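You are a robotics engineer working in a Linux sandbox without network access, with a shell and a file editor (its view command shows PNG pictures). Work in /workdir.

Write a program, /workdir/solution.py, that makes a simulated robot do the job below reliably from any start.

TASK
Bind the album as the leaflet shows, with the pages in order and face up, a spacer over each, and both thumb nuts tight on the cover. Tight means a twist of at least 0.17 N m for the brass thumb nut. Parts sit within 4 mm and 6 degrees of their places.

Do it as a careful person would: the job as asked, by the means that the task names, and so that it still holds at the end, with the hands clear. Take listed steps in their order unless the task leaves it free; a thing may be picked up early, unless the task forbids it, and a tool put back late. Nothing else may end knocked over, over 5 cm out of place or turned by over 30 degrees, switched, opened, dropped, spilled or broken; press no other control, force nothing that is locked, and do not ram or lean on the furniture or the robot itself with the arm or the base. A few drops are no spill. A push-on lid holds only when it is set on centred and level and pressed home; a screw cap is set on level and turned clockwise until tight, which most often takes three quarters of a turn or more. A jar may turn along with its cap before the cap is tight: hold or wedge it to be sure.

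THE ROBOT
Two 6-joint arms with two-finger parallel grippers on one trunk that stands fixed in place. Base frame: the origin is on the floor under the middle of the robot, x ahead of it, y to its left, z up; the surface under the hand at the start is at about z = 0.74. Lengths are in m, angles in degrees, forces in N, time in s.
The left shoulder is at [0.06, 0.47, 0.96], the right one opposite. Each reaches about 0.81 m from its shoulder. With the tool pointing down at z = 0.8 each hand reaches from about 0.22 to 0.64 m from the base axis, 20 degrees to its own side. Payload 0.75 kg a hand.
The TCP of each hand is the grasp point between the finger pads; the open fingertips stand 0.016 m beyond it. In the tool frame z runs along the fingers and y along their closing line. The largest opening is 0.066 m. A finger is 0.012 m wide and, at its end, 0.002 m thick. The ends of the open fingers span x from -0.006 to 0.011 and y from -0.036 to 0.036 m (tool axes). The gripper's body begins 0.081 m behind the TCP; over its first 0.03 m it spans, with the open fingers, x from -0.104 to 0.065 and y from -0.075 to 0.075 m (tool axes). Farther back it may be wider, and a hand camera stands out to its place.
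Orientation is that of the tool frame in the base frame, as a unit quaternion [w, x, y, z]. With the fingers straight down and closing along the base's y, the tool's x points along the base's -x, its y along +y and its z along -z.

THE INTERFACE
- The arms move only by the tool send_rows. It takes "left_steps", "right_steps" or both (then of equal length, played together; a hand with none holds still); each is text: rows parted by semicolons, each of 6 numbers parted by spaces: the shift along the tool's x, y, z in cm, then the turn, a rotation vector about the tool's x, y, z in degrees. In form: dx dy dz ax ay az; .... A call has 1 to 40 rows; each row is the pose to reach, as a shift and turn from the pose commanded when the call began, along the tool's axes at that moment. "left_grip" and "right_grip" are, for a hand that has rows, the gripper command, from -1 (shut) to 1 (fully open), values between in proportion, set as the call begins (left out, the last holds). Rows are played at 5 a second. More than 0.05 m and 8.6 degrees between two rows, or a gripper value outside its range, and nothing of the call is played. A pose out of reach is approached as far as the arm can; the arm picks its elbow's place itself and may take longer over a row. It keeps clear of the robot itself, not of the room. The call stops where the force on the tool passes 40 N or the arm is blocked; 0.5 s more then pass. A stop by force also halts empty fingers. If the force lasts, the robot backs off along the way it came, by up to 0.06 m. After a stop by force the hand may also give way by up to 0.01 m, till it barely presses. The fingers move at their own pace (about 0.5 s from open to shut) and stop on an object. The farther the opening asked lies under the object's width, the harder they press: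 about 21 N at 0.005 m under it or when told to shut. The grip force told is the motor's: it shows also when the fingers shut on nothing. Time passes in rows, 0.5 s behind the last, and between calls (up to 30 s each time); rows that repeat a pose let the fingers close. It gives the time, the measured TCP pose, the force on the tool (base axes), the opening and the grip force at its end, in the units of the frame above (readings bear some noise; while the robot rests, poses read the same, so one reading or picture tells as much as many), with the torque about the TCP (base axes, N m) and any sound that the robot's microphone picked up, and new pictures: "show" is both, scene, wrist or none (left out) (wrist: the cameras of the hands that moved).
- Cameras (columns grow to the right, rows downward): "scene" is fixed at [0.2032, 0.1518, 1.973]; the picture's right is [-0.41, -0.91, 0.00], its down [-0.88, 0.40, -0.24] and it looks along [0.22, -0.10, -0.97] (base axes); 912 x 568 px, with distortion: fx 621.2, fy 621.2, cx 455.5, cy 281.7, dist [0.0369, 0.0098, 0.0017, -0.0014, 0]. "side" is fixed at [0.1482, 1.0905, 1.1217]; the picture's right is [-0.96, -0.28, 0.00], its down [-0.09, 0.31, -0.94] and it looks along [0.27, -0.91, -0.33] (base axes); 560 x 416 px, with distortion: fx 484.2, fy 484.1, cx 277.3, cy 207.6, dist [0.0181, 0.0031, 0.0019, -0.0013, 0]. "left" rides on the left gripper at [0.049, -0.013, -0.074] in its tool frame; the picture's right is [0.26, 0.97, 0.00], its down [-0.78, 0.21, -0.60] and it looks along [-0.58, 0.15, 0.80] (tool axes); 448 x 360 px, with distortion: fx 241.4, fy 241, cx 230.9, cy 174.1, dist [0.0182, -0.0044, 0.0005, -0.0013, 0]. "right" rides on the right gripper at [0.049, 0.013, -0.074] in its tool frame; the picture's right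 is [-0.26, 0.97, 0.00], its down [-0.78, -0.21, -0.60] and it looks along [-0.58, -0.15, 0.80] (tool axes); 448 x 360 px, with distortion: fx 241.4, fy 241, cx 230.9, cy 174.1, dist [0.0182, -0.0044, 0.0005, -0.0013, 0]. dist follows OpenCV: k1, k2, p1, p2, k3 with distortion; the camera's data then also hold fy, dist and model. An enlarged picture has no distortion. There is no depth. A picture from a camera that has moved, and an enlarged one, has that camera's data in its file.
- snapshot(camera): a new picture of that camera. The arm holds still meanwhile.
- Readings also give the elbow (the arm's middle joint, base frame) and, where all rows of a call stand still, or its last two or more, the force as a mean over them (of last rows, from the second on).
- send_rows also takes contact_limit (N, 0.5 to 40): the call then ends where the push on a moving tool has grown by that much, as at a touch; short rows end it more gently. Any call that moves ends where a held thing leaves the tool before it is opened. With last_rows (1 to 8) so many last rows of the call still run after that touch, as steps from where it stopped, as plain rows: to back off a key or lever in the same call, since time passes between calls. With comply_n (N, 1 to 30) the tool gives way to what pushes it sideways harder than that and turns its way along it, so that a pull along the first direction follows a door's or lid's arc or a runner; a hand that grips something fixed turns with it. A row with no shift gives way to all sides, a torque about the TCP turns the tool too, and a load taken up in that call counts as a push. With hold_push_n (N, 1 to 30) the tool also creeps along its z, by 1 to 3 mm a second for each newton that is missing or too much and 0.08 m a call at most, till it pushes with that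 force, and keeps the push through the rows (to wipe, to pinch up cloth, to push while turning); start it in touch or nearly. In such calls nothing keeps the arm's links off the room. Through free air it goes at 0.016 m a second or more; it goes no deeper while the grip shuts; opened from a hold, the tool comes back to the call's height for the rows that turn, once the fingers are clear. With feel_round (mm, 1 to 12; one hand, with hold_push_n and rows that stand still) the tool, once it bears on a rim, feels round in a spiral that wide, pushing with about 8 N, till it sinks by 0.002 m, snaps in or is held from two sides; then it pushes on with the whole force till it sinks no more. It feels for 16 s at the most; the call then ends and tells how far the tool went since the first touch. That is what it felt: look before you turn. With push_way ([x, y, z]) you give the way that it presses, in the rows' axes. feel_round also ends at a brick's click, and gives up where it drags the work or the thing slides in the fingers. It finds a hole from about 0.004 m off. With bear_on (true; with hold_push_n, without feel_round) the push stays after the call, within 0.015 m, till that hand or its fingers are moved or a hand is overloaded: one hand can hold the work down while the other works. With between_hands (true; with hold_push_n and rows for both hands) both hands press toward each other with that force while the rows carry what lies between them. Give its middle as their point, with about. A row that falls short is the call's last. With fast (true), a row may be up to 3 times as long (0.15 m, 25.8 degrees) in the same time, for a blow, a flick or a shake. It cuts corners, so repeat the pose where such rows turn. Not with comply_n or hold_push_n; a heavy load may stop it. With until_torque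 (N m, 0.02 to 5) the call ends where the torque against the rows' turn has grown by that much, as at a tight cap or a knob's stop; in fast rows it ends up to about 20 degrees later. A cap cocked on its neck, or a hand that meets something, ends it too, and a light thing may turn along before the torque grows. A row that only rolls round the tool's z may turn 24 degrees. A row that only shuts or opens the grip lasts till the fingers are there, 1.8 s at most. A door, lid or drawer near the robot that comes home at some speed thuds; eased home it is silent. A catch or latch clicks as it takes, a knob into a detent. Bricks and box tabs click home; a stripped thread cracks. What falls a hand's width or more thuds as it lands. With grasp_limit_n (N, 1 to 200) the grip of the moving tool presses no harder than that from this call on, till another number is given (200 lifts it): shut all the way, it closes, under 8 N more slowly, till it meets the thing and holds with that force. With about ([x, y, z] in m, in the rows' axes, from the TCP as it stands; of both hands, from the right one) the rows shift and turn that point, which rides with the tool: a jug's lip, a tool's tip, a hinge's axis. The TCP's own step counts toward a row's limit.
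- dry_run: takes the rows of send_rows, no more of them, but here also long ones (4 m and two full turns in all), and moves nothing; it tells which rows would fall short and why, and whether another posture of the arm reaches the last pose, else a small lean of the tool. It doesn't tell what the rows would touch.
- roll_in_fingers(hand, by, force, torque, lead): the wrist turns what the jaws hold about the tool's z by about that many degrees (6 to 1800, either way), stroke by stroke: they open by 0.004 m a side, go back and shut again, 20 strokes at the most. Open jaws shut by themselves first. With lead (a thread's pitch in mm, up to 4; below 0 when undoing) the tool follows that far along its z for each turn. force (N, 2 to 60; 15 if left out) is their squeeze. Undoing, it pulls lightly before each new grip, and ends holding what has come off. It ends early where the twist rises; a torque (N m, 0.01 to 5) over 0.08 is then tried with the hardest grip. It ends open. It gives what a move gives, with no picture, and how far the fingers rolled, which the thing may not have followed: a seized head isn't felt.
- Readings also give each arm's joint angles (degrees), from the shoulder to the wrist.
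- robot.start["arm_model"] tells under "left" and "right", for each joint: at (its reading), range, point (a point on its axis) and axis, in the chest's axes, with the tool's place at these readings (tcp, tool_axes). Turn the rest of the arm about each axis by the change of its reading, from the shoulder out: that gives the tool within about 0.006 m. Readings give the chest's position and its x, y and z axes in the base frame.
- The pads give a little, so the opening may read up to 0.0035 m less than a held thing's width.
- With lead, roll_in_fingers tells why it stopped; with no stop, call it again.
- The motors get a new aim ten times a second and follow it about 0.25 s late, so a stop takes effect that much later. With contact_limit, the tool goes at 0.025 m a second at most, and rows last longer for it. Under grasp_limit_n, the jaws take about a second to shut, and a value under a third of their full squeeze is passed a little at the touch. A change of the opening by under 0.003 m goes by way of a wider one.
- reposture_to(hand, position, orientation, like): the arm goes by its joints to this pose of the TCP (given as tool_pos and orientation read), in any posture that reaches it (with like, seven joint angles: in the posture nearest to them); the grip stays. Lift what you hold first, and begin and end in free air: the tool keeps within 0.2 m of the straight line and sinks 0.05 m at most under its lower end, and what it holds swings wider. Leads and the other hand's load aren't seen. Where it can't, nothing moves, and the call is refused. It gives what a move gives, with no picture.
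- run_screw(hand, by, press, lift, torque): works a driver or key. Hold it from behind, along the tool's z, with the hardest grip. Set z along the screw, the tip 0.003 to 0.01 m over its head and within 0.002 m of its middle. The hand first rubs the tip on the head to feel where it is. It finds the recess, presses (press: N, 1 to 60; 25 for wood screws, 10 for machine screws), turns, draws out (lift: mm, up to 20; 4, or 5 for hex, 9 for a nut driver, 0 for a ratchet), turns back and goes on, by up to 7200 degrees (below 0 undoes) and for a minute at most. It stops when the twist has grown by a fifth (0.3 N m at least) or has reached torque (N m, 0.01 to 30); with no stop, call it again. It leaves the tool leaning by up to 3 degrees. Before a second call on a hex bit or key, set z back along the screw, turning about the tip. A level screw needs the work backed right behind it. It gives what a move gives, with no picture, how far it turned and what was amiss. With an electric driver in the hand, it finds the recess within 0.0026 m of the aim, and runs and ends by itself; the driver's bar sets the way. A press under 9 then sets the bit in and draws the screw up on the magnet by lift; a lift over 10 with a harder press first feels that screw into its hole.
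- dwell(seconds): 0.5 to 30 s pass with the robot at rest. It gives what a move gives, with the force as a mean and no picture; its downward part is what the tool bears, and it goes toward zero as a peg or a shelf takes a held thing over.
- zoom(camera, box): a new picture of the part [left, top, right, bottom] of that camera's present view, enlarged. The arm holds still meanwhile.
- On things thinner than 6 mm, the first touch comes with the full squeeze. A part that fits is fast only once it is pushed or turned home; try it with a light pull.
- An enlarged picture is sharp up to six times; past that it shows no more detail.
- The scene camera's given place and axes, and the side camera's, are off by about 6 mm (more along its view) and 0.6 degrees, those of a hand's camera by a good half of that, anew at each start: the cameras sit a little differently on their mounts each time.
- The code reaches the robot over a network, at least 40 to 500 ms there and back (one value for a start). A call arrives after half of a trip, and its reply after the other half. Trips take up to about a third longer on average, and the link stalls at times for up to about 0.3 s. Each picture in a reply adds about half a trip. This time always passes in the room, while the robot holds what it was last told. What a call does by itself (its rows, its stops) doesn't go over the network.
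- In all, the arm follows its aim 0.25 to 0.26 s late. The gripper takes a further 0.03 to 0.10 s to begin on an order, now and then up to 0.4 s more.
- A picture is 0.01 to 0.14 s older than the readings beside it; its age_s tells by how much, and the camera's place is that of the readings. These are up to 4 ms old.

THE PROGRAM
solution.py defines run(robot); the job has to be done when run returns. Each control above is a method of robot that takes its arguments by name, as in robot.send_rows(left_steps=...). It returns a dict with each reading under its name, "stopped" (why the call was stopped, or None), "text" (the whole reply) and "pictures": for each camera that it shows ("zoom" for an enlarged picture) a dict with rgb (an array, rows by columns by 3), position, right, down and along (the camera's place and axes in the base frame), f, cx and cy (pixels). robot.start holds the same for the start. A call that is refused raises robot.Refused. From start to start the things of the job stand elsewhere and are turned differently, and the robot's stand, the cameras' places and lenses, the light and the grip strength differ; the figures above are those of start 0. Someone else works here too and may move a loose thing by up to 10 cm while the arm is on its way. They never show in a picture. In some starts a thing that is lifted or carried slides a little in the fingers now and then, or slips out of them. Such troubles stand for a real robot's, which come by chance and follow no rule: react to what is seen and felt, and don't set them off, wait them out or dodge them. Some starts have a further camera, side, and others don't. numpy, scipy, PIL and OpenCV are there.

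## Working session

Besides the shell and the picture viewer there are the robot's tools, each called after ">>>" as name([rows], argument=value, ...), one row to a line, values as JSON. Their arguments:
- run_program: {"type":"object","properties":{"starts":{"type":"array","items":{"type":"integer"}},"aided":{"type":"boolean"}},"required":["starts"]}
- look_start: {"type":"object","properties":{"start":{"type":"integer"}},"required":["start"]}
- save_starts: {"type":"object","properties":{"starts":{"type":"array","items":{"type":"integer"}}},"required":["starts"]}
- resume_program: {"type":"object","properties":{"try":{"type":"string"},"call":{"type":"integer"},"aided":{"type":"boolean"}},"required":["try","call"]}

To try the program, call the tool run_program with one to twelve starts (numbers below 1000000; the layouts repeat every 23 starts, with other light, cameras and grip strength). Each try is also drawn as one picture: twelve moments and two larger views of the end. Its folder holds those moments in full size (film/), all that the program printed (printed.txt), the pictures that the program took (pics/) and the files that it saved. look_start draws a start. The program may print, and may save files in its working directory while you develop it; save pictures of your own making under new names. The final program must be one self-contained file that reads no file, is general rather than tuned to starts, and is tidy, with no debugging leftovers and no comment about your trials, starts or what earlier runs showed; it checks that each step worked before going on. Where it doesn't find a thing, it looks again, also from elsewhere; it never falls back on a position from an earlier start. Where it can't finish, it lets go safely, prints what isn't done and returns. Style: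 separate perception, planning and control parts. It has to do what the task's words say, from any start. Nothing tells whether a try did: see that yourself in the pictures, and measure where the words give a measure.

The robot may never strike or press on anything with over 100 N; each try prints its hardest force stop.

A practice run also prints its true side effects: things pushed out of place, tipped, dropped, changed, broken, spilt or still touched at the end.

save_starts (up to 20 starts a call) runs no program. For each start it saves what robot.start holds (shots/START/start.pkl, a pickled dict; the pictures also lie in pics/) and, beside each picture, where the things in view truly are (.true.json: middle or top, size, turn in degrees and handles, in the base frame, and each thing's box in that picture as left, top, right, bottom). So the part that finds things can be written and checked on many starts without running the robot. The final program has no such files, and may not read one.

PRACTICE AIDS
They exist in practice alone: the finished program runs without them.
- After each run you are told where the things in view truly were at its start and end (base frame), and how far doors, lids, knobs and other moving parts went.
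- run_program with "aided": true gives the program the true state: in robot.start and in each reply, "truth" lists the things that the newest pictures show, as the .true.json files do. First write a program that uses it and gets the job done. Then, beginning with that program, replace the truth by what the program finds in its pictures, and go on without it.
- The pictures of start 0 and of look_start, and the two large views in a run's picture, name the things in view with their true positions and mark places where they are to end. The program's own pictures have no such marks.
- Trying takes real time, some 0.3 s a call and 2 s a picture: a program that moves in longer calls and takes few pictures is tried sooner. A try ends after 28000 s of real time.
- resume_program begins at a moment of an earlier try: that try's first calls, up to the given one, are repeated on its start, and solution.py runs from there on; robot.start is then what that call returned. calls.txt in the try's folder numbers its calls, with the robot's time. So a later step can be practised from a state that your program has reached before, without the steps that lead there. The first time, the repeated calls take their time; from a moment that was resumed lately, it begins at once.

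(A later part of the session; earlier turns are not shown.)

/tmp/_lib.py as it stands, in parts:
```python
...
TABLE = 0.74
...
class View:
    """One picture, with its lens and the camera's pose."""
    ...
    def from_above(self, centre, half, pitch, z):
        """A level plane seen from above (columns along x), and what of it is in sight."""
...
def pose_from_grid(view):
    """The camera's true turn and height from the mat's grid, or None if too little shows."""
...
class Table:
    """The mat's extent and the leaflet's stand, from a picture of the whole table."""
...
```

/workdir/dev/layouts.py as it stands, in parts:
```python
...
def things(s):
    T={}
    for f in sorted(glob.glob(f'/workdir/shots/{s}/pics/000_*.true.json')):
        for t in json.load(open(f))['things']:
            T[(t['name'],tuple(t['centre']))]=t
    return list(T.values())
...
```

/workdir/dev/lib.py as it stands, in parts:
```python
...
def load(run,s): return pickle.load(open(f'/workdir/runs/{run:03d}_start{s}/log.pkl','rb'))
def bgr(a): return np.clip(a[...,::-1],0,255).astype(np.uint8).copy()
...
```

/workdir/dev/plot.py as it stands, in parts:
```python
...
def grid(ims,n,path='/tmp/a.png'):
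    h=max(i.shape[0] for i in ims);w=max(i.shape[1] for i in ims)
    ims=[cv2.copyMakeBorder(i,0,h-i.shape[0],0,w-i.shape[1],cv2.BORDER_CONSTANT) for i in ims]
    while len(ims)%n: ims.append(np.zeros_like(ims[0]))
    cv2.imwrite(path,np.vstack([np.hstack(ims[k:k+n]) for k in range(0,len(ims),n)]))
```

```bash
cd /workdir; cat dev/src/s6_job.py dev/src/s7_bind.py
```

```text
# =============================================================================
# Control: handling parts on the table
# =============================================================================

class Bench:
    """Both arms, the table and the loose parts on it."""

    def __init__(self, robot):
        self.robot = robot
        self.arms = {side: Arm(robot, side) for side in LINKAGES}
        self.loose, self.things = list(KIT), []
        self.album = self.table = self.scene = self.planner = None
        self.map_errors = []

    def set_up(self):
        """Calibrates the hand cameras against the wall and maps the table."""
        for arm in self.arms.values():
            for pitch in (80, 95, 65):
                arm.reposture(shift(0.40, arm.linkage.shoulder[1], 1.15) @ turn(y=-pitch) @ DOWN)
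                picture = self.robot.zoom(camera=arm.side, box=[110, 55, 350, 248])["pictures"]["zoom"]
                mount, share = camera_mount(View(picture, arm.mount), arm.read("opening"))
                if share > 0.8:
                    arm.mount = mount
                    break
            arm.reposture(self.berth(arm))
        view = View(self.robot.snapshot(camera="scene")["pictures"]["scene"])
        camera = pose_from_grid(view)
        self.scene = view.pose = view.pose if camera is None else camera
        self.table = Table(view)
        self.map_things(view)

    @staticmethod
    def berth(arm):
        side = -arm.linkage.mirror
        return shift(0.12, 0.78 * side, 0.97) @ turn(z=80 * side) @ DOWN

    def park(self, *sides):
        for side in sides or self.arms:
            arm = self.arms[side]
            if length(place_of(arm.pose) - place_of(self.berth(arm))) > 0.04:
                self.travel(arm, self.berth(arm), grip=WIDEST)

    def map_things(self, view=None):
        """Finds the loose parts with the scene camera."""
        if view is None:
            self.park()
            bias = np.median(self.map_errors, axis=0) if self.map_errors else (0, 0)
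            view = View(self.robot.snapshot(camera="scene")["pictures"]["scene"], shift(*bias) @ self.scene)
        known = [self.album] if self.album else []
        self.things = survey(view, self.table, self.loose, known) + known
        self.planner = Planner(self.table, self.things)
        say("map", len(self.things), [(t.kind.name, round(t.score, 2)) for t in self.things if t.score < 0.65])  # DEV
        note("map", view=view, things=[(t.kind.name, t.pose, t.score) for t in self.things])  # DEV

    def travel(self, arm, goal, height=CARRY, **options):
        """Rises, swings over the table clear of the posts and the leaflet, and sinks to a pose."""
        def aloft(pose):
            return raised(pose, max(0.0, TABLE + height - pose[2, 3]))

        def drawn_back(pose):
            near = 0.14 - distance_to(self.table.leaflet, place_of(pose))
            return [shift(x=-near) @ aloft(pose)] if near > 0.02 else []

        route = [aloft(arm.pose)] if arm.pose[2, 3] < TABLE + height - 5 * MM else []
        route += drawn_back(arm.pose) + drawn_back(goal) + [aloft(goal)]
        return arm.travel(*route, *([goal] if goal[2, 3] < TABLE + height - MM else []), **options)

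    def look(self, arm, thing, spread):
        """Places a thing anew from the hand camera's newest picture."""
        view = arm.take_bearings()
        kind = thing.kind
        yaws = yaw_of(thing.pose) + np.arange(-12, 13, 3) if kind.period else [yaw_of(thing.pose)]
        match = search(view, kind, thing.middle, (spread, spread), yaws)[0]
        pose, share = fit_outline(view, kind.outline, match.pose, LYING if view.gridded else UNSURE, (4, 2.5, 1.5, 1.5))
        say("look", arm.side, kind.name, "grid", view.gridded, "match %.2f share %.2f" % (match.score, share), "moved", mmdeg(offset(thing.pose, pose)), "err", mmdeg(arm.error)[2:])  # DEV
        note("look", view=view, kind=kind.name, pose=pose, match=match.pose, before=thing.pose, q=arm.q, error=arm.error, side=arm.side)  # DEV
        if match.score + share < 1.0:
            raise Trouble(f"the {kind.name} is not where it was")
        thing.pose = pose

    def pick(self, arm, thing, grasp):
        """Takes a thing in the hand, guided by the hand's camera."""
        if arm.side == WATCHER or thing.middle[1] > -0.24:
            self.park(WORKER if arm.side == WATCHER else WATCHER)
        far, near = (0.11, 0.06) if thing.kind is BACK else (0.08, 0.03)
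        self.travel(arm, thing.pose @ grasp.hold @ shift(z=-far), grip=WIDEST, show="wrist")
        self.look(arm, thing, 0.03)
        arm.move(thing.pose @ grasp.hold @ shift(z=-near), show="wrist")
        self.look(arm, thing, 0.008)
        goal = thing.pose @ grasp.hold
        arm.move(goal @ shift(z=-0.016), grip=grasp.opening)
        say("above off", mmdeg(offset(goal @ shift(z=-0.016), arm.pose)))  # DEV
        arm.move(goal, step=0.01)
        say("grasp off", mmdeg(offset(goal, arm.pose)))  # DEV
        arm.set_grip(0.0, rows=4)
        say("closed", arm.read("opening"), arm.read("finger_force"), "off", mmdeg(offset(goal, arm.pose)))  # DEV
        if not self.holds(arm, grasp):
            raise Trouble(f"the fingers missed the {thing.kind.name}")
        return inverse(thing.pose) @ arm.pose

    @staticmethod
    def holds(arm, grasp):
        return arm.read("opening") > (1.0 * MM if grasp.width < 10 * MM else 16 * MM)

    def place(self, arm, thing, grasp, pose):
        """Carries the held thing to a pose on the table and lets go."""
        goal = pose @ grasp.hold
        self.travel(arm, raised(goal, 0.02))
        arm.move(raised(goal, -1.5 * MM), step=0.01)
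        say("placed", arm.read("opening"), mmdeg(offset(goal, arm.pose)))  # DEV
        arm.set_grip(grasp.opening)
        arm.move(raised(goal, 0.03))
        thing.pose = pose

    def shift_thing(self, thing, worth, reserved=(), poses=None, may_clear=True):
        """One pick and place toward poses of low cost; clears the spot first. False if there is none."""
        reserved = list(reserved) + ([self.album] if self.album and self.album not in reserved else [])
        hop = self.planner.hop(thing, worth, reserved, poses, may_clear)
        if hop is None:
            return False
        side, grasp, pose, in_the_way = hop
        say("hop", thing.kind.name, side, "tilt", grasp.tilt, np.round(thing.middle[:2], 3), "->", np.round(pose[:2, 3], 3), round(yaw_of(pose)), [t.kind.name for t in in_the_way])  # DEV
        site = pose if thing.kind is BACK and poses is not None else None
        for other in in_the_way:
            if not self.shift_thing(other, self.handy(other.kind, site, 4), reserved + [Thing(thing.kind, pose)], may_clear=False):
                raise Trouble(f"there is no room for the {other.kind.name}")
        self.pick(self.arms[side], thing, grasp)
        self.place(self.arms[side], thing, grasp, pose)
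        return True

    def handy(self, kind, site=None, middle=0.0):
        """The cost of poses for a part that the worker is to take next."""
        if kind is BACK:
            grasps = [(grasp.cost, grasp) for grasp in grasps_of(BACK, 10)]
        else:
            grasps = threading_grasps(kind, self.album.pose if self.album else flat(0.42, -0.19, -80) if site is None else site)

        def worth(poses):
            spots = poses[:, :3, :3] @ kind.middle + poses[:, :3, 3]
            far = length(spots[:, :2] - LINKAGES[WORKER].shoulder[:2])
            near = far < 0.68
            cost = 4 + 12 * far
            cost[near] = np.minimum(cost[near], pick_cost(sorted(grasps, key=lambda way: way[0])[:12], poses[near]))
            return cost + middle * ((abs(spots[:, 1]) < 0.14) & (spots[:, 0] < 0.5))
        return worth

    def the(self, kind):
        """The loose thing of a kind that lies nearest to the worker."""
        things = [thing for thing in self.things if thing.kind is kind and thing is not self.album]
        if not things:
            raise Trouble(f"no {kind.name} is in sight")
        return min(things, key=lambda thing: length(thing.middle - LINKAGES[WORKER].shoulder))

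    def set_out_back(self):
        """Brings the back to where both arms can work on it."""
        sites, costs = self.planner.sites()
        for _ in range(4):
            back = self.the(BACK)
            if self.shift_thing(back, lambda poses: costs[length(poses[:, None, :2, 3] - sites[:, :2, 3]).argmin(1)], poses=sites):
                self.album = back
                self.loose.remove(BACK)
                return
            if not self.shift_thing(back, self.handy(BACK)):
                break
        raise Trouble("the back cannot be brought within reach")

    def fetch(self, kind):
        """Gets a part of a kind into the worker's hand, held so that it can go on the posts."""
        grasps = threading_grasps(kind, self.album.pose)
        for _ in range(4):
            ways = [(cost + strain(WORKER, thing.pose @ grasp.hold), index, grasp)
                    for index, thing in enumerate(self.things) if thing.kind is kind for cost, grasp in grasps]
            for cost, index, grasp in sorted(ways, key=lambda way: way[0]):
                thing = self.things[index]
                if cost < np.inf and self.planner.clear_for(thing.pose @ grasp.hold, grasp, thing):
                    say("fetch", kind.name, "tilt", grasp.tilt, "cost %.1f" % cost)  # DEV
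                    return thing, grasp, self.pick(self.arms[WORKER], thing, grasp)
            if not self.shift_thing(self.the(kind), self.handy(kind)):
                break
        raise Trouble(f"the {kind.name} cannot be brought within reach")


# =============================================================================
# Perception: watching the posts
# =============================================================================

class Watch:
    """The watcher's camera, which tells where a part is on or over the posts."""

    def __init__(self, bench):
        self.bench, self.arm = bench, bench.arms[WATCHER]
        self.album = bench.album.pose
        self.wide = self.fix = self.post = None

    def take_post(self, count):
        """Brings the camera to the posts, unless it is there, and finds them."""
        hand = watch_pose(self.album)[0]
        for _ in range(3):
            miss = offset(hand, self.arm.pose)
            if self.post is self.arm.command and length(miss[:3]) < 0.015 and length(miss[3:]) < 3:
                break
            self.bench.travel(self.arm, hand, grip=WIDEST, show="wrist")
            self.wide = self.arm.take_bearings()
            self.post = self.arm.command
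            self.fix = self.wide.pose @ inverse(View(self.arm.reply["pictures"][WATCHER]).pose)
            share = self.find_album(self.wide, count, 16 * MM)
            say("post", self.wide.gridded, "%.2f" % share, mmdeg(self.arm.error)[2:], mmdeg(offset(self.bench.album.pose, self.album)))  # DEV
            note("post", view=self.wide, album=self.album, count=count)  # DEV

    def close_up(self):
        corners = self.wide.project(carry(self.album, [[-0.016, 0, 0], [0.14, 0, POST_TOP + 0.01]]))
        middle, half = corners.mean(0), (np.ptp(corners[:, 1]) / 2 + 5) * np.array([1.245, 1])
        box = [int(value) for value in np.r_[middle - half, middle + half].clip(0)]
        view = View(self.bench.robot.zoom(camera=WATCHER, box=box)["pictures"]["zoom"])
        self.wide.pose = view.pose = self.fix @ view.pose
        return view

    def find_album(self, view, count, reach):
        """Finds the album by all its edges, then the posts finely; gives the share of edges met."""
        others, pose = view.blocks, flat(*self.album[:2, 3], yaw_of(self.album))

        def stack_at(pose):
            view.blocks = others + [block(kind, pose @ shift(z=level_of(index)), -0.3)
                                    for index, kind in enumerate(STACK[:count])]
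            return pose

        whole, core = album_outline(count, True), album_outline(count, False)
        pose = seek_outline(view, whole, stack_at(pose), (reach, reach, 0))
        pose, share = fit_outline(view, whole, stack_at(pose), (2 * MM, 2 * MM, 0.5 * MM, 0.15, 0.15, 2), (4, 2.5, 1.5))
        self.rough = pose  # DEV
        self.album, _ = fit_outline(view, core, stack_at(pose), [0.3 * MM] * 3 + [0.05, 0.05, 0.2], (2, 1.5, 1.5))
        return share

    def locate(self, kind, guess, count, reach, held=True):
        """The pose of a part in the album's frame."""
        view = self.close_up()
        before = self.album  # DEV
        if held:
            x = kind.grips[0][0][0] / MM
            view.blocks = [(self.album @ guess, (x - 25, -20, kind.thickness / MM + 0.5), (x + 25, 20, 90))]
        pose = seek_outline(view, kind.outline, self.album @ guess, (reach, reach, reach / 2))
        lean = 0.3 if kind is SPACER else 1.5
        pose, share = fit_outline(view, kind.outline, pose, (3 * MM, 3 * MM, 3 * MM, lean, lean, 1.5), (5, 3, 2, 1.5, 1.5))
        view.blocks.append(block(kind, pose, 1))
        album_share = self.find_album(view, count, 3 * MM)
        note("sight", view=view, kind=kind.name, part=pose, album=self.album, before=before, guess=guess, count=count, reading=self.bench.arms[WORKER].reading, held=held, blocks=view.blocks)  # DEV
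        say("sight", kind.name, "share %.2f %.2f" % (share, album_share), "rel", np.round(offset(np.eye(4), inverse(self.album) @ pose) * [1e3, 1e3, 1e3, 1, 1, 1], 2), "surprise", mmdeg(offset(guess, inverse(self.album) @ pose)), "album", mmdeg(offset(before, self.album)), "rough", mmdeg(offset(self.album, self.rough))[:3])  # DEV
        return inverse(self.album) @ pose


# =============================================================================
# Control: binding
# =============================================================================

class Binder:
    """Threads parts on the posts."""

    HOVER, PLUNGE = 2.5 * MM, 8 * MM

    def __init__(self, bench):
        self.bench, self.arm = bench, bench.arms[WORKER]
        self.watch = Watch(bench)
        self.count = 0
        self.between = None
        self.hold = None
        self.bias = np.zeros(3)

    @property
    def album(self):
        return self.bench.album.pose

    @property
    def top(self):
        return level_of(self.count)

    @property
    def held(self):
        """The held part's pose in the album's frame."""
        return inverse(self.album) @ self.arm.pose @ inverse(self.hold)

    def hand_for(self, pose):
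        return self.album @ pose @ self.hold

    def follow_album(self):
        """Carries the watcher's measure of the album over to the worker."""
        seen = self.watch.album
        if self.between is None:
            self.between = self.album[:2, 3] - seen[:2, 3]
        self.bench.album.pose = flat(*seen[:2, 3] + self.between, yaw_of(seen))

    def measure(self, kind, reach):
        pose = self.watch.locate(kind, self.held, self.count, reach)
        self.follow_album()
        self.assume(pose)
        return pose

    def assume(self, pose):
        self.hold = inverse(self.album @ pose) @ self.arm.pose

    def line_up(self, goal):
        """Settles just over the posts until both holes are well placed."""
        holes = np.array([[0, y * MM, 0] for y in POSTS])
        for attempt in range(12):
            self.arm.settle(self.hand_for(goal))
            miss = length((carry(self.held, holes) - carry(goal, holes))[:, :2]).max()
            say("  settle", np.round(offset(goal, self.held) * [1e3, 1e3, 1e3, 1, 1, 1], 2))  # DEV
            if miss < (0.4 + 0.03 * attempt) * MM:
                break

    def thread(self, kind):
        thing, grasp, self.hold = self.bench.fetch(kind)
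        self.bench.travel(self.arm, self.hand_for(shift(z=POST_TOP + 0.014)), show="wrist" if kind is SPACER else "none")
        if kind is SPACER:
            self.arm.take_bearings()
        self.watch.take_post(self.count)
        self.follow_album()
        expected = self.held
        self.assume(shift(*self.bias) @ expected)
        self.bias = place_of(self.measure(kind, 8 * MM)) - place_of(expected)
        for x, y in ((0, 0), (0, 0), (0.8, 0), (-0.8, 0), (0, 0.7), (0, -0.7), (1.5, 0), (-1.5, 0)):
            self.arm.settle(self.hand_for(shift(z=POST_TOP + 6 * MM)), 0.8)
            self.measure(kind, 3 * MM)
            goal = shift(x * MM, y * MM, POST_TOP + self.HOVER)
            self.line_up(goal)
            self.arm.sink(self.hand_for(goal), self.hand_for(raised(goal, -self.PLUNGE)), 0.002)
            pose = self.measure(kind, 4 * MM)
            if carry(pose, [[0, y * MM, 0] for y in POSTS])[:, 2].max() < POST_TOP - 2 * MM:
                break
        else:
            raise Trouble(f"the {kind.name} does not go on the posts")
        checkpoint("threaded " + kind.name, self)  # DEV
        self.arm.sink(self.arm.pose, self.hand_for(shift(z=self.top + 2 * MM)), 0.008)
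        self.measure(kind, 4 * MM)
        self.arm.sink(self.arm.pose, self.hand_for(shift(z=self.top - 0.5 * MM)))
        self.arm.set_grip(grasp.opening)
        self.arm.move(raised(self.arm.pose, POST_TOP + 0.025 - self.top))
        self.watch.locate(kind, shift(z=self.top), self.count, 3 * MM, held=False)
        self.count += 1
        self.bench.things.remove(thing)
        self.bench.loose.remove(kind)
```

```bash
cd /workdir; cat dev/devlog.py dev/build.sh dev/x4.py dev/x3.py dev/lib.py dev/simplan.py dev/c1.py; ls runs
```

```text
import pickle, traceback, time
LOG = []
TEXT = []
def note(tag, **kw):
    for k, v in list(kw.items()):
        if isinstance(v, View):
            kw[k] = dict(rgb=v.rgb.astype(np.uint8), f=v.focal[0], fy=v.focal[1], cx=v.centre[0], cy=v.centre[1], dist=v.dist, pose=v.pose.copy(), hidden=np.packbits(v.hidden))
    LOG.append((tag, kw))
def say(*a):
    TEXT.append('[%d] ' % CALLS[0] + ' '.join(str(x) for x in a))
def mmdeg(o):
    return np.round(np.asarray(o) * [1e3, 1e3, 1e3, 1, 1, 1][:len(o)], 1)
CALLS = [0]
class Counted:
    def __init__(self, robot): self._r = robot; self.start = robot.start; self.Refused = robot.Refused
    def __getattr__(self, name):
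        f = getattr(self._r, name)
        def call(**kw):
            r = f(**kw); CALLS[0] += 1
            LOG.append(('call', dict(name=name, kw=kw, reply={k: v for k, v in r.items() if k not in ('pictures',)})))
            return r
        return call
def save_log():
    pickle.dump(LOG, open('log.pkl', 'wb'))
    open('say.txt', 'w').write('\n'.join(TEXT) + '\n')
np.set_printoptions(suppress=True, linewidth=200)
import io, sys as _sys
def _freeze(o):
    if isinstance(o, Kind): return ('Kind', o.name)
    if isinstance(o, Counted): return ('robot',)
    if isinstance(o, type) and globals().get(o.__name__) is o: return ('class', o.__name__)
def checkpoint(tag, state):
    f = io.BytesIO(); p = pickle.Pickler(f); p.persistent_id = _freeze; p.dump(state)
    STATES[CALLS[0]] = f.getvalue(); say('CHECKPOINT', tag)
STATES = {}
def restore(folder, call, robot):
    def thaw(i):
        return robot if i[0] == 'robot' else globals()[i[1]] if i[0] == 'class' else {k.name: k for k in KIT}[i[1]]
    u = pickle.Unpickler(io.BytesIO(pickle.load(open(f'/workdir/runs/{folder}/states.pkl', 'rb'))[call])); u.persistent_load = thaw
    CALLS[0] = call
    return u.load()
_save = save_log
def save_log():
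    _save(); pickle.dump(STATES, open('states.pkl', 'wb'))
#!/bin/bash
cd /workdir && cat dev/src/s*.py dev/devlog.py dev/$1 > solution.py && python -c "import solution"

def tr(r, word):
    return [(t['name'], {k: v for k, v in t.items() if k not in ('name', 'box', 'size')}) for t in r.get('truth', []) if word in t['name']]
def own(b, y, posts=True):
    A = b.arm
    r = b.bench.robot.zoom(camera=WORKER, box=[90, 30, 370, 255])
    v = A.view(r['pictures']['zoom'])
    nut0 = A.pose @ inverse(b.hold)
    nut = seek_outline(v, NUT.outline, nut0, (4 * MM, 4 * MM, 2 * MM))
    nut, s1 = fit_outline(v, NUT.outline, nut, (3 * MM, 3 * MM, 1 * MM, 0.05, 0.05, 0.01), (4, 2.5, 1.5, 1.5))
    v.hide(carry(nut, [[*p, z] for p in 1.08 * NUT.body for z in (0, NUT.thickness)]))
    c0 = b.album @ shift(z=level_of(10) + 0.3 * MM)
    c = seek_outline(v, COVER.outline, c0, (8 * MM, 8 * MM, 5 * MM))
    c, s2 = fit_outline(v, COVER.outline, c, (3 * MM, 3 * MM, 3 * MM, 0.4, 0.4, 2), (4, 2.5, 1.5, 1.5))
    o = Outline().rod(0, 0, 2.38, np.arange(66.5, 72.5, 0.5)).loop(ring(0, 0, 2.2, 12), 72.8, side=-1)
    p0 = c @ shift(0, y * MM, -level_of(10) - 0.3 * MM)
    p, s3 = fit_outline(v, o, p0, (1 * MM, 1 * MM, 0.01 * MM, 0.01, 0.01, 0.01), (4, 2.5, 1.5, 1.5)) if posts else (p0, 0)
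    f = lambda a: np.round(a * [1e3, 1e3, 1e3, 1, 1, 1], 2)
    say('own shares %.2f %.2f %.2f' % (s1, s2, s3), 'nut', f(offset(nut0, nut)), 'cover', f(offset(c0, c)), 'post', f(offset(np.eye(4), inverse(p0) @ p))[:2], 'rel', f(offset(np.eye(4), inverse(p) @ nut))[:3], tr(r, 'nut'))
    note('own', view=v, nut=nut, cover=c, post=p)
    b.hold = inverse(nut) @ A.pose
    b.bench.album.pose = flat(*place_of(p @ shift(y=-y * MM))[:2], yaw_of(c), p[2, 3])



def roll(A, angle, step, **kw):
    c = A.command @ inverse(TIP); n = int(np.ceil(abs(angle) / step))
    try:
        A.send([c @ turn(z=angle * (i + 1) / n) @ TIP for i in range(n)], **kw)
        return False
    except Trouble:
        return True



def run(robot):
    robot = Counted(robot); t0 = time.time()
    try:
        b, thing, grasp = restore('029_start2', 424, robot); B = b.bench; A = b.arm
        y = POSTS[0]; post = shift(0, y * MM)
        def st(tag): say(tag, mmdeg(offset(post, b.held)), A.read('force'), A.read('moment'), 'q6 %.2f' % (A.q[5]), A.read('opening'), 't', A.reply['t'], round(time.time() - t0))
        def truth():
            r = robot.zoom(camera=WORKER, box=[90, 30, 370, 255]); say([(t['centre'], t['yaw']) for t in r['truth'] if 'nut' in t['name'] or 'back' in t['name']])
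            note('pic', view=A.view(r['pictures']['zoom']))
        def qs(tag): say(tag, 'cmd-q', np.round(A.linkage.joints(A.command) - A.q, 2), 'band', np.round(-A.linkage.play(A.q)[1], 2), np.round(-A.linkage.play(A.q)[0], 2))
        roll(A, -120 + 100, 23); qs('before')
        roll(A, 290, 23, until_torque=0.08); st('fast'); truth()
        A.set_grip(0.034, rows=2); st('open'); qs('open')
        A.move(raised(A.pose, 0.03)); qs('up'); A.move(raised(A.pose, -0.015)); qs('down')
        B.park(WORKER)
        L = B.arms[WATCHER]
        hand = b.album @ shift(0, -0.03, 0.07) @ turn(y=90 + 22) @ shift(z=-0.17) @ turn(y=17) @ turn(z=14.85) @ shift(-0.0464, 0.013, 0.0896)
        say(LINKAGES[WATCHER].slack(hand))
        b.watch.take_post(11)
        v = b.watch.wide; c = v.project(carry(b.watch.album, [0, -0.032, 0.07]))
        r = robot.zoom(camera=WATCHER, box=[int(c[0] - 37), int(c[1] - 30), int(c[0] + 38), int(c[1] + 30)]); v = View(r['pictures']['zoom']); v.pose = b.watch.fix @ v.pose
        note('side', view=v, album=b.watch.album)
    except Exception:
        say(traceback.format_exc())
    say('real', time.time() - t0)
    save_log()

def run(robot):
    robot = Counted(robot); t0 = time.time()
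    try:
        binder = restore('020_start2', 121, robot); binder.__dict__.pop("top"); binder.count = 4; binder.watch.post = None
        for kind in STACK[4:]:
            binder.thread(kind); checkpoint('done ' + kind.name, binder)
    except Exception:
        say(traceback.format_exc())
    say('real', time.time() - t0)
    save_log()
import glob,re,os
_src=''.join(open(f).read() for f in sorted(glob.glob('/workdir/dev/src/s*.py')))
open('/tmp/_lib.py','w').write(_src)
exec(compile(_src,'/tmp/_lib.py','exec'))
import pickle,time
from plot import grid,panel
def load(run,s): return pickle.load(open(f'/workdir/runs/{run:03d}_start{s}/log.pkl','rb'))
def bgr(a): return np.clip(a[...,::-1],0,255).astype(np.uint8).copy()
def overlay(view,outline,pose,scale=2,im=None,col=(0,0,255)):
    if im is None: im=cv2.resize(bgr(view.rgb),None,fx=scale,fy=scale,interpolation=cv2.INTER_CUBIC)
    for u in trace(view,outline,pose)[1]:
        cv2.circle(im,tuple(int(round(((v+.5)*scale-.5)*16)) for v in u),14,col,-1,cv2.LINE_AA,4)
    return im
def V(d):
    v=View(d,d['pose']);v.hidden=np.unpackbits(d['hidden'])[:v.hidden.size].reshape(v.hidden.shape);return v
KIND={k.name:k for k in KIT}
def say(*a):pass
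def note(*a,**k):pass
def mmdeg(o): return np.round(np.asarray(o) * [1e3, 1e3, 1e3, 1, 1, 1][:len(o)], 1)
np.set_printoptions(suppress=True, linewidth=200)
# planner only, on the true layouts
from lib import *
import lib,sys
from layouts import things as tr
from a21 import kind_of,truth_pose
out=[]
lib.say=lambda *a: out.append(' '.join(map(str,a)))
for s in (map(int,sys.argv[1:]) if len(sys.argv)>1 else range(23)):
    st=pickle.load(open(f'../shots/{s}/start.pkl','rb'))
    class R: start=st
    B=Bench(R);v=View(st['pictures']['scene']);v.pose=pose_from_grid(v);B.table=Table(v)
    B.things=[Thing(kind_of(t['name']),truth_pose(t)) for t in tr(s) if 'leaf' not in t['name']];B.planner=Planner(B.table,B.things)
    B.pick=lambda *a:None
    def place(arm,thing,grasp,pose): thing.pose=pose; out.append(f'{thing.kind.name[:3]}:{arm.side[0]}{grasp.tilt}'+('!' if grasp.askew else ''))
    B.place=place;out.clear();t0=time.time()
    try:
        B.set_out_back();out.append('|')
        for k in STACK+[NUT,NUT]:
            if not any(t.kind is k for t in B.things): out.append('(no %s)'%k.name);continue
            th,g,_=B.fetch(k);B.things.remove(th);out.append(f'+{g.tilt or ""}')
    except Trouble as e: out.append('TROUBLE '+str(e))
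    print(s,np.round([B.table.near,B.table.leaflet[:,0].min()],2),None if B.album is None else (np.round(B.album.pose[:2,3],2),round(yaw_of(B.album.pose))),round(time.time()-t0),' '.join(o for o in out if len(sys.argv)>1 or not o.startswith(('hop','fetch'))),flush=True)
# survey against the truth, on logged scene pictures
from lib import *
from a21 import kind_of,truth_pose
import sys,glob
def scenes(runs=(31,32)):
    for f in sorted(sum((glob.glob(f'../runs/{r:03d}_start*/log.pkl') for r in runs),[]),key=lambda f:int(f.split('start')[1].split('/')[0])):
        s=int(f.split('start')[1].split('/')[0]);L=pickle.load(open(f,'rb'))
        m=[k for t,k in L if t=='map'];tr=[k['reply']['truth'] for t,k in L if t=='call' and k['name']=='snapshot']
        if m: yield s,V(m[0]['view']),[Thing(kind_of(t['name']),truth_pose(t)) for t in tr[0] if 'leaf' not in t['name']]
if __name__=='__main__':
  ims=[];only=[int(a) for a in sys.argv[1:]]
  for s,v,T in scenes():
    if only and s not in only: continue
    t0=time.time();tb=Table(v);F=survey(v,tb,KIT);bad=[];E=[]
    for th in F:
        t=min((t for t in T if t.kind is th.kind),key=lambda t:length(t.middle-th.middle));E.append((th.middle-t.middle)[:2])
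    b=np.median(E,0)
    for th,e in zip(F,E):
        t=min((t for t in T if t.kind is th.kind),key=lambda t:length(t.middle-th.middle));dy=wrapped(yaw_of(th.pose)-yaw_of(t.pose),th.kind.period or 1)
        if length(e-b)>0.006 or abs(dy)>4 or th.score<0.62: bad.append(f'{th.kind.name[:4]} {th.score:.2f} {np.round((e-b)*1e3)} {dy:.0f}')
    print(s,len(F),len(T),'%.1fs'%(time.time()-t0),np.round([tb.near,tb.left,tb.right,tb.leaflet[:,0].min()],2),np.round(b*1e3),bad,flush=True)
    im=bgr(v.rgb)
    for th in F: overlay(v,th.kind.outline,th.pose,1,im)
    cv2.polylines(im,[v.project(np.c_[tb.leaflet,0*tb.leaflet[:,0]+TABLE]).astype(np.int32)],True,(0,255,0));ims.append(im)
  grid(ims[:4],2)
003_start0
004_start0
005_start0
005_start10
005_start5
006_start5
007_start5
008_start5
009_start5
010_start3
011_start7
012_start0
012_start12
012_start5
012_start9
013_start0
013_start15
013_start19
013_start2
013_start9
014_start2
014_start3
015_start2
015_start3
016_start2
017_start2
018_start2
019_start2
020_start2
021_start2
022_start2
023_start2
024_start2
025_start2
026_start2
027_start2
028_start2
029_start2
030_start2
031_start23
031_start24
031_start25
031_start26
031_start27
031_start28
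031_start29
031_start30
031_start31
031_start32
031_start33
031_start34
```

View /workdir/start0/pics/000_scene.png

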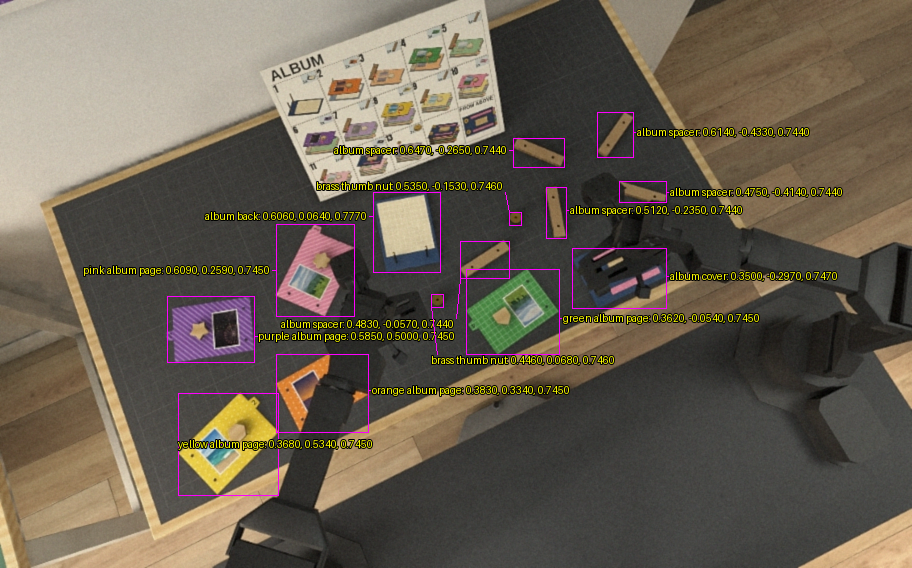

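```bash
cd /workdir/dev; cat layouts.py a21.py plot.py | head -120; ls ../shots; cat ../shots/0/pics/*scene*.true.json | head -c 1500
```

```text
import json,glob,numpy as np,cv2
def things(s):
    T={}
    for f in sorted(glob.glob(f'/workdir/shots/{s}/pics/000_*.true.json')):
        for t in json.load(open(f))['things']:
            T[(t['name'],tuple(t['centre']))]=t
    return list(T.values())
if __name__=='__main__':
    ims=[]
    col={'orange':(0,140,255),'green':(0,170,0),'purple':(160,0,120),'yellow':(0,210,230),'pink':(180,130,255),'back':(200,60,0),'cover':(120,30,0),'spacer':(60,100,140),'nut':(0,120,160)}
    for s in range(23):
        im=np.full((250,400,3),255,np.uint8)
        f=lambda p:(int(200-p[1]*280),int(250-(p[0]-0.02)*280))
        for m in (1,-1):
            cv2.circle(im,f((0.06,0.47*m)),int(0.6*280),(200,200,200))
        for t in things(s):
            c=np.array(t['centre'][:2]);a=np.radians(t['yaw']);ex=np.array([np.cos(a),np.sin(a)]);ey=np.array([-ex[1],ex[0]])
            k=[v for n,v in col.items() if n in t['name']];k=k[0] if k else (0,0,0)
            sz=t['size']
            P=[f(c+ex*sz[0]/2*i+ey*sz[1]/2*j) for i,j in((1,1),(1,-1),(-1,-1),(-1,1))]
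            cv2.polylines(im,[np.array(P)],True,k,2)
            if any(n in t['name'] for n in('page','back','cover')):
                for j in(1,-1): cv2.circle(im,f(c-ex*(sz[0]/2-0.015)+ey*0.032*j),2,(0,0,0),-1)
        cv2.putText(im,str(s),(5,20),0,.6,(0,0,0),2);ims.append(im)
    from plot import grid
    grid(ims,4,'/tmp/a.png')
from lib import *
from layouts import things as tr
def kind_of(n):
    for k in KIT:
        if k.name.split()[0] in n: return k
def truth_pose(t):
    k=kind_of(t['name']); return flat(*t['centre'][:2],t['yaw'])@shift(*-k.middle)
if __name__=='__main__':
  ims=[]
  for s in(0,2,9,15,19):
    L=load(13,s)
    for t,kw in L:
        if t=='fingers':
            class R: start={f"{kw['side']}_orientation":[0,0,1,0],f"{kw['side']}_tool_pos":[.4,0,1]}
            A=Arm(R,kw['side']);t0=time.time();M,sh=camera_mount(View(kw['pic'],A.mount),kw['opening']);print(s,kw['side'],np.round(offset(A.mount,M)*[1e3,1e3,1e3,1,1,1],2),round(sh,2),round(time.time()-t0,2))
    kw=[kw for t,kw in L if t=='scene'][0];v=View(kw['pic']);P=pose_from_grid(v);print('grid',v.grid_info,None if P is None else np.round(offset(v.pose,P)*[1e3,1e3,1e3,1,1,1],2))
    if P is not None:v.pose=P
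    t0=time.time();T=Table(v);F=survey(v,T,KIT);print(s,round(time.time()-t0,1),np.round([T.near,T.left,T.right],3),len(F))
    o=''
    for th in F:
        t=min((t for t in kw['truth'] if kind_of(t['name'])==th.kind),key=lambda t:length(np.array(t['centre'][:2])-th.middle[:2]))
        o+=f"{th.kind.name[:4]} {th.score:.2f} {np.round((th.middle[:2]-t['centre'][:2])*1e3)} {wrapped(yaw_of(th.pose)-t['yaw'],th.kind.period or 1):.0f}; "
    print(o)
    im=bgr(v.rgb)
    for th in F: overlay(v,th.kind.outline,th.pose,1,im)
    cv2.polylines(im,[v.project(np.c_[T.leaflet,0*T.leaflet[:,0]+TABLE]).astype(np.int32)],True,(0,255,0));ims.append(im)
  grid(ims[:4],2)
import numpy as np, cv2
COL=[(200,0,0),(0,0,220),(0,150,0),(200,0,200),(0,140,200),(0,0,0),(160,160,0)]
def panel(series,title='',w=400,h=260,line=True,ylim=None):
    im=np.full((h,w,3),255,np.uint8)
    X=np.concatenate([np.asarray(s[0],float) for s in series]);Y=np.concatenate([np.asarray(s[1],float) for s in series])
    x0,x1=np.nanmin(X),np.nanmax(X);y0,y1=(np.nanmin(Y),np.nanmax(Y)) if ylim is None else ylim
    if x1==x0:x1+=1
    if y1==y0:y1+=1
    f=lambda x,y:(int(42+(x-x0)/(x1-x0)*(w-50)),int(h-18-(y-y0)/(y1-y0)*(h-36)))
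    for k in range(5):
        y=y0+(y1-y0)*k/4;x=x0+(x1-x0)*k/4
        cv2.line(im,f(x0,y),f(x1,y),(225,225,225));cv2.putText(im,f'{y:.3g}',(0,f(x0,y)[1]+4),0,.35,(0,0,0))
        cv2.line(im,f(x,y0),f(x,y1),(225,225,225));cv2.putText(im,f'{x:.3g}',(min(w-35,f(x,y0)[0]-10),h-4),0,.35,(0,0,0))
    if y0<0<y1: cv2.line(im,f(x0,0),f(x1,0),(150,150,150))
    for i,s in enumerate(series):
        P=[f(a,b) for a,b in zip(s[0],s[1]) if np.isfinite(b)]
        for p in P: cv2.circle(im,p,2,COL[i%7],-1)
        if line: cv2.polylines(im,[np.array(P)],False,COL[i%7],1,cv2.LINE_AA)
    cv2.putText(im,title,(45,12),0,.42,(0,0,0));return im
def grid(ims,n,path='/tmp/a.png'):
    h=max(i.shape[0] for i in ims);w=max(i.shape[1] for i in ims)
    ims=[cv2.copyMakeBorder(i,0,h-i.shape[0],0,w-i.shape[1],cv2.BORDER_CONSTANT) for i in ims]
    while len(ims)%n: ims.append(np.zeros_like(ims[0]))
    cv2.imwrite(path,np.vstack([np.hstack(ims[k:k+n]) for k in range(0,len(ims),n)]))
0
1
10
11
12
13
14
15
16
17
18
19
2
20
21
22
3
4
5
6
7
8
9
{"time_s": 0.0, "things": [{"name": "album back", "centre": [0.606, 0.064, 0.777], "size": [0.156, 0.112, 0.073], "yaw": -14.0, "tilt": 0, "foot_top_z": [0.74, 0.813], "box": [373, 192, 440, 272]}, {"name": "orange album page", "centre": [0.383, 0.334, 0.745], "size": [0.165, 0.108, 0.011], "yaw": -85.0, "tilt": 0, "foot_top_z": [0.74, 0.751], "box": [276, 354, 368, 432]}, {"name": "album spacer", "centre": [0.483, -0.057, 0.744], "size": [0.022, 0.108, 0.009], "yaw": -172.0, "tilt": 0, "foot_top_z": [0.74, 0.749], "box": [460, 241, 509, 278]}, {"name": "green album page", "centre": [0.362, -0.054, 0.745], "size": [0.165, 0.108, 0.011], "yaw": 100.0, "tilt": 0, "foot_top_z": [0.74, 0.751], "box": [466, 269, 559, 354]}, {"name": "album spacer", "centre": [0.647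, -0.265, 0.744], "size": [0.022, 0.108, 0.009], "yaw": 130.0, "tilt": 0, "foot_top_z": [0.74, 0.749], "box": [513, 138, 564, 167]}, {"name": "purple album page", "centre": [0.585, 0.5, 0.745], "size": [0.165, 0.108, 0.011], "yaw": 74.0, "tilt": 0, "foot_top_z": [0.74, 0.751], "box": [167, 296, 254, 362]}, {"name": "album spacer", "centre": [0.614, -0.433, 0.744], "size": [0.022, 0.108, 0.009], "yaw": 30.0, "tilt": 0, "foot_top_z": [0.74, 0.749], "box": [597, 112, 633, 157]}, {"name": "yellow album page", "centre": [0.368, 0.534, 0.745], "size": [0.165, 0.108, 0.011], "yaw": -68.0, "tilt": 0, "foot_top_z": [0.74, 0.751], "box": [178, 393, 278, 495]}, {"name": "album spacer", "centre": [0.512, -0.235, 0.744], "size": [0.0
```

```bash
cd /workdir/dev; cat > c2.py <<'EOF'
from lib import *
ims=[]
for s in range(23):
    st=pickle.load(open(f'../shots/{s}/start.pkl','rb'))
    v=View(st['pictures']['scene']);p=pose_from_grid(v)
    if p is not None: v.pose=p
    tb=Table(v);c=tb.leaflet.mean(0)
    im,_,_=v.from_above(c,(0.2,0.22),0.0017,TABLE)
    ims.append(bgr(np.ascontiguousarray(im.transpose(1,0,2)[::-1,::-1])))
grid(ims,6)
EOF
python c2.py
```

```text
(no output)
```

View /tmp/a.png

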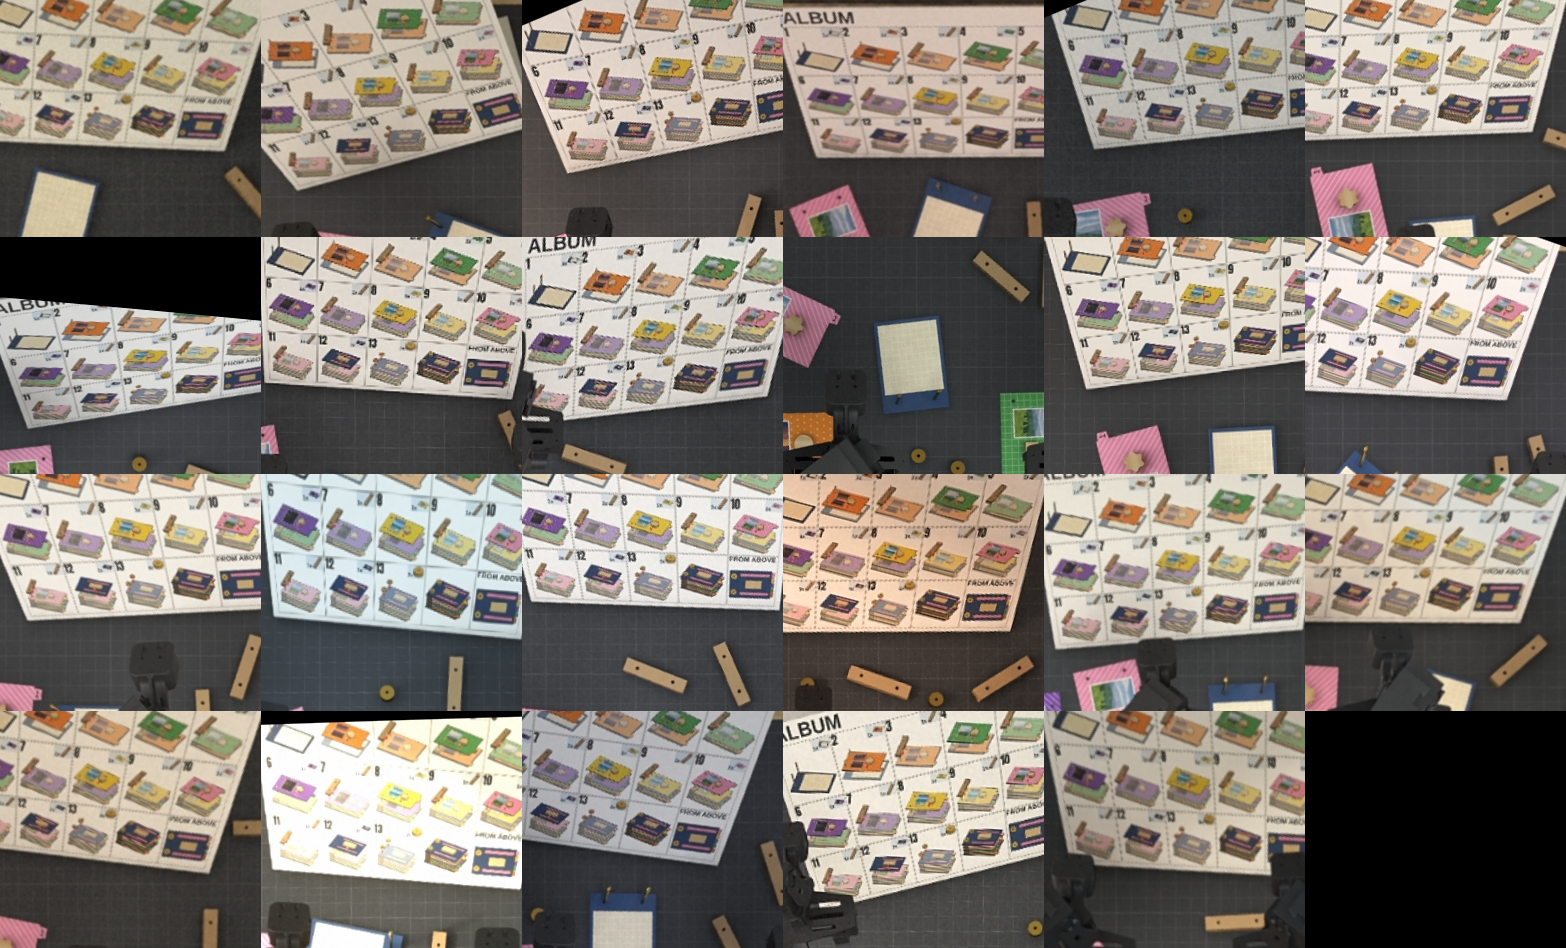

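```bash
cd /workdir/dev; python layouts.py; cp /tmp/a.png /tmp/b.png; python -c "
from layouts import *
for s in range(23):
    print(s,[(t['centre'],t['size'],t['yaw'],t['tilt']) for t in things(s) if 'leaf' in t['name']])
"
```

```text
0 []
1 [([0.742, 0.138, 0.873], [0.42, 0.193, 0.265], -75.0, 0)]
2 []
3 []
4 []
5 []
6 [([0.718, 0.115, 0.873], [0.42, 0.193, 0.265], -81.0, 0)]
7 []
8 []
9 []
10 []
11 []
12 []
13 []
14 []
15 []
16 [([0.74, 0.185, 0.873], [0.42, 0.193, 0.265], -85.0, 0)]
17 []
18 []
19 []
20 []
21 [([0.712, 0.215, 0.873], [0.42, 0.193, 0.265], -76.0, 0)]
22 []
```

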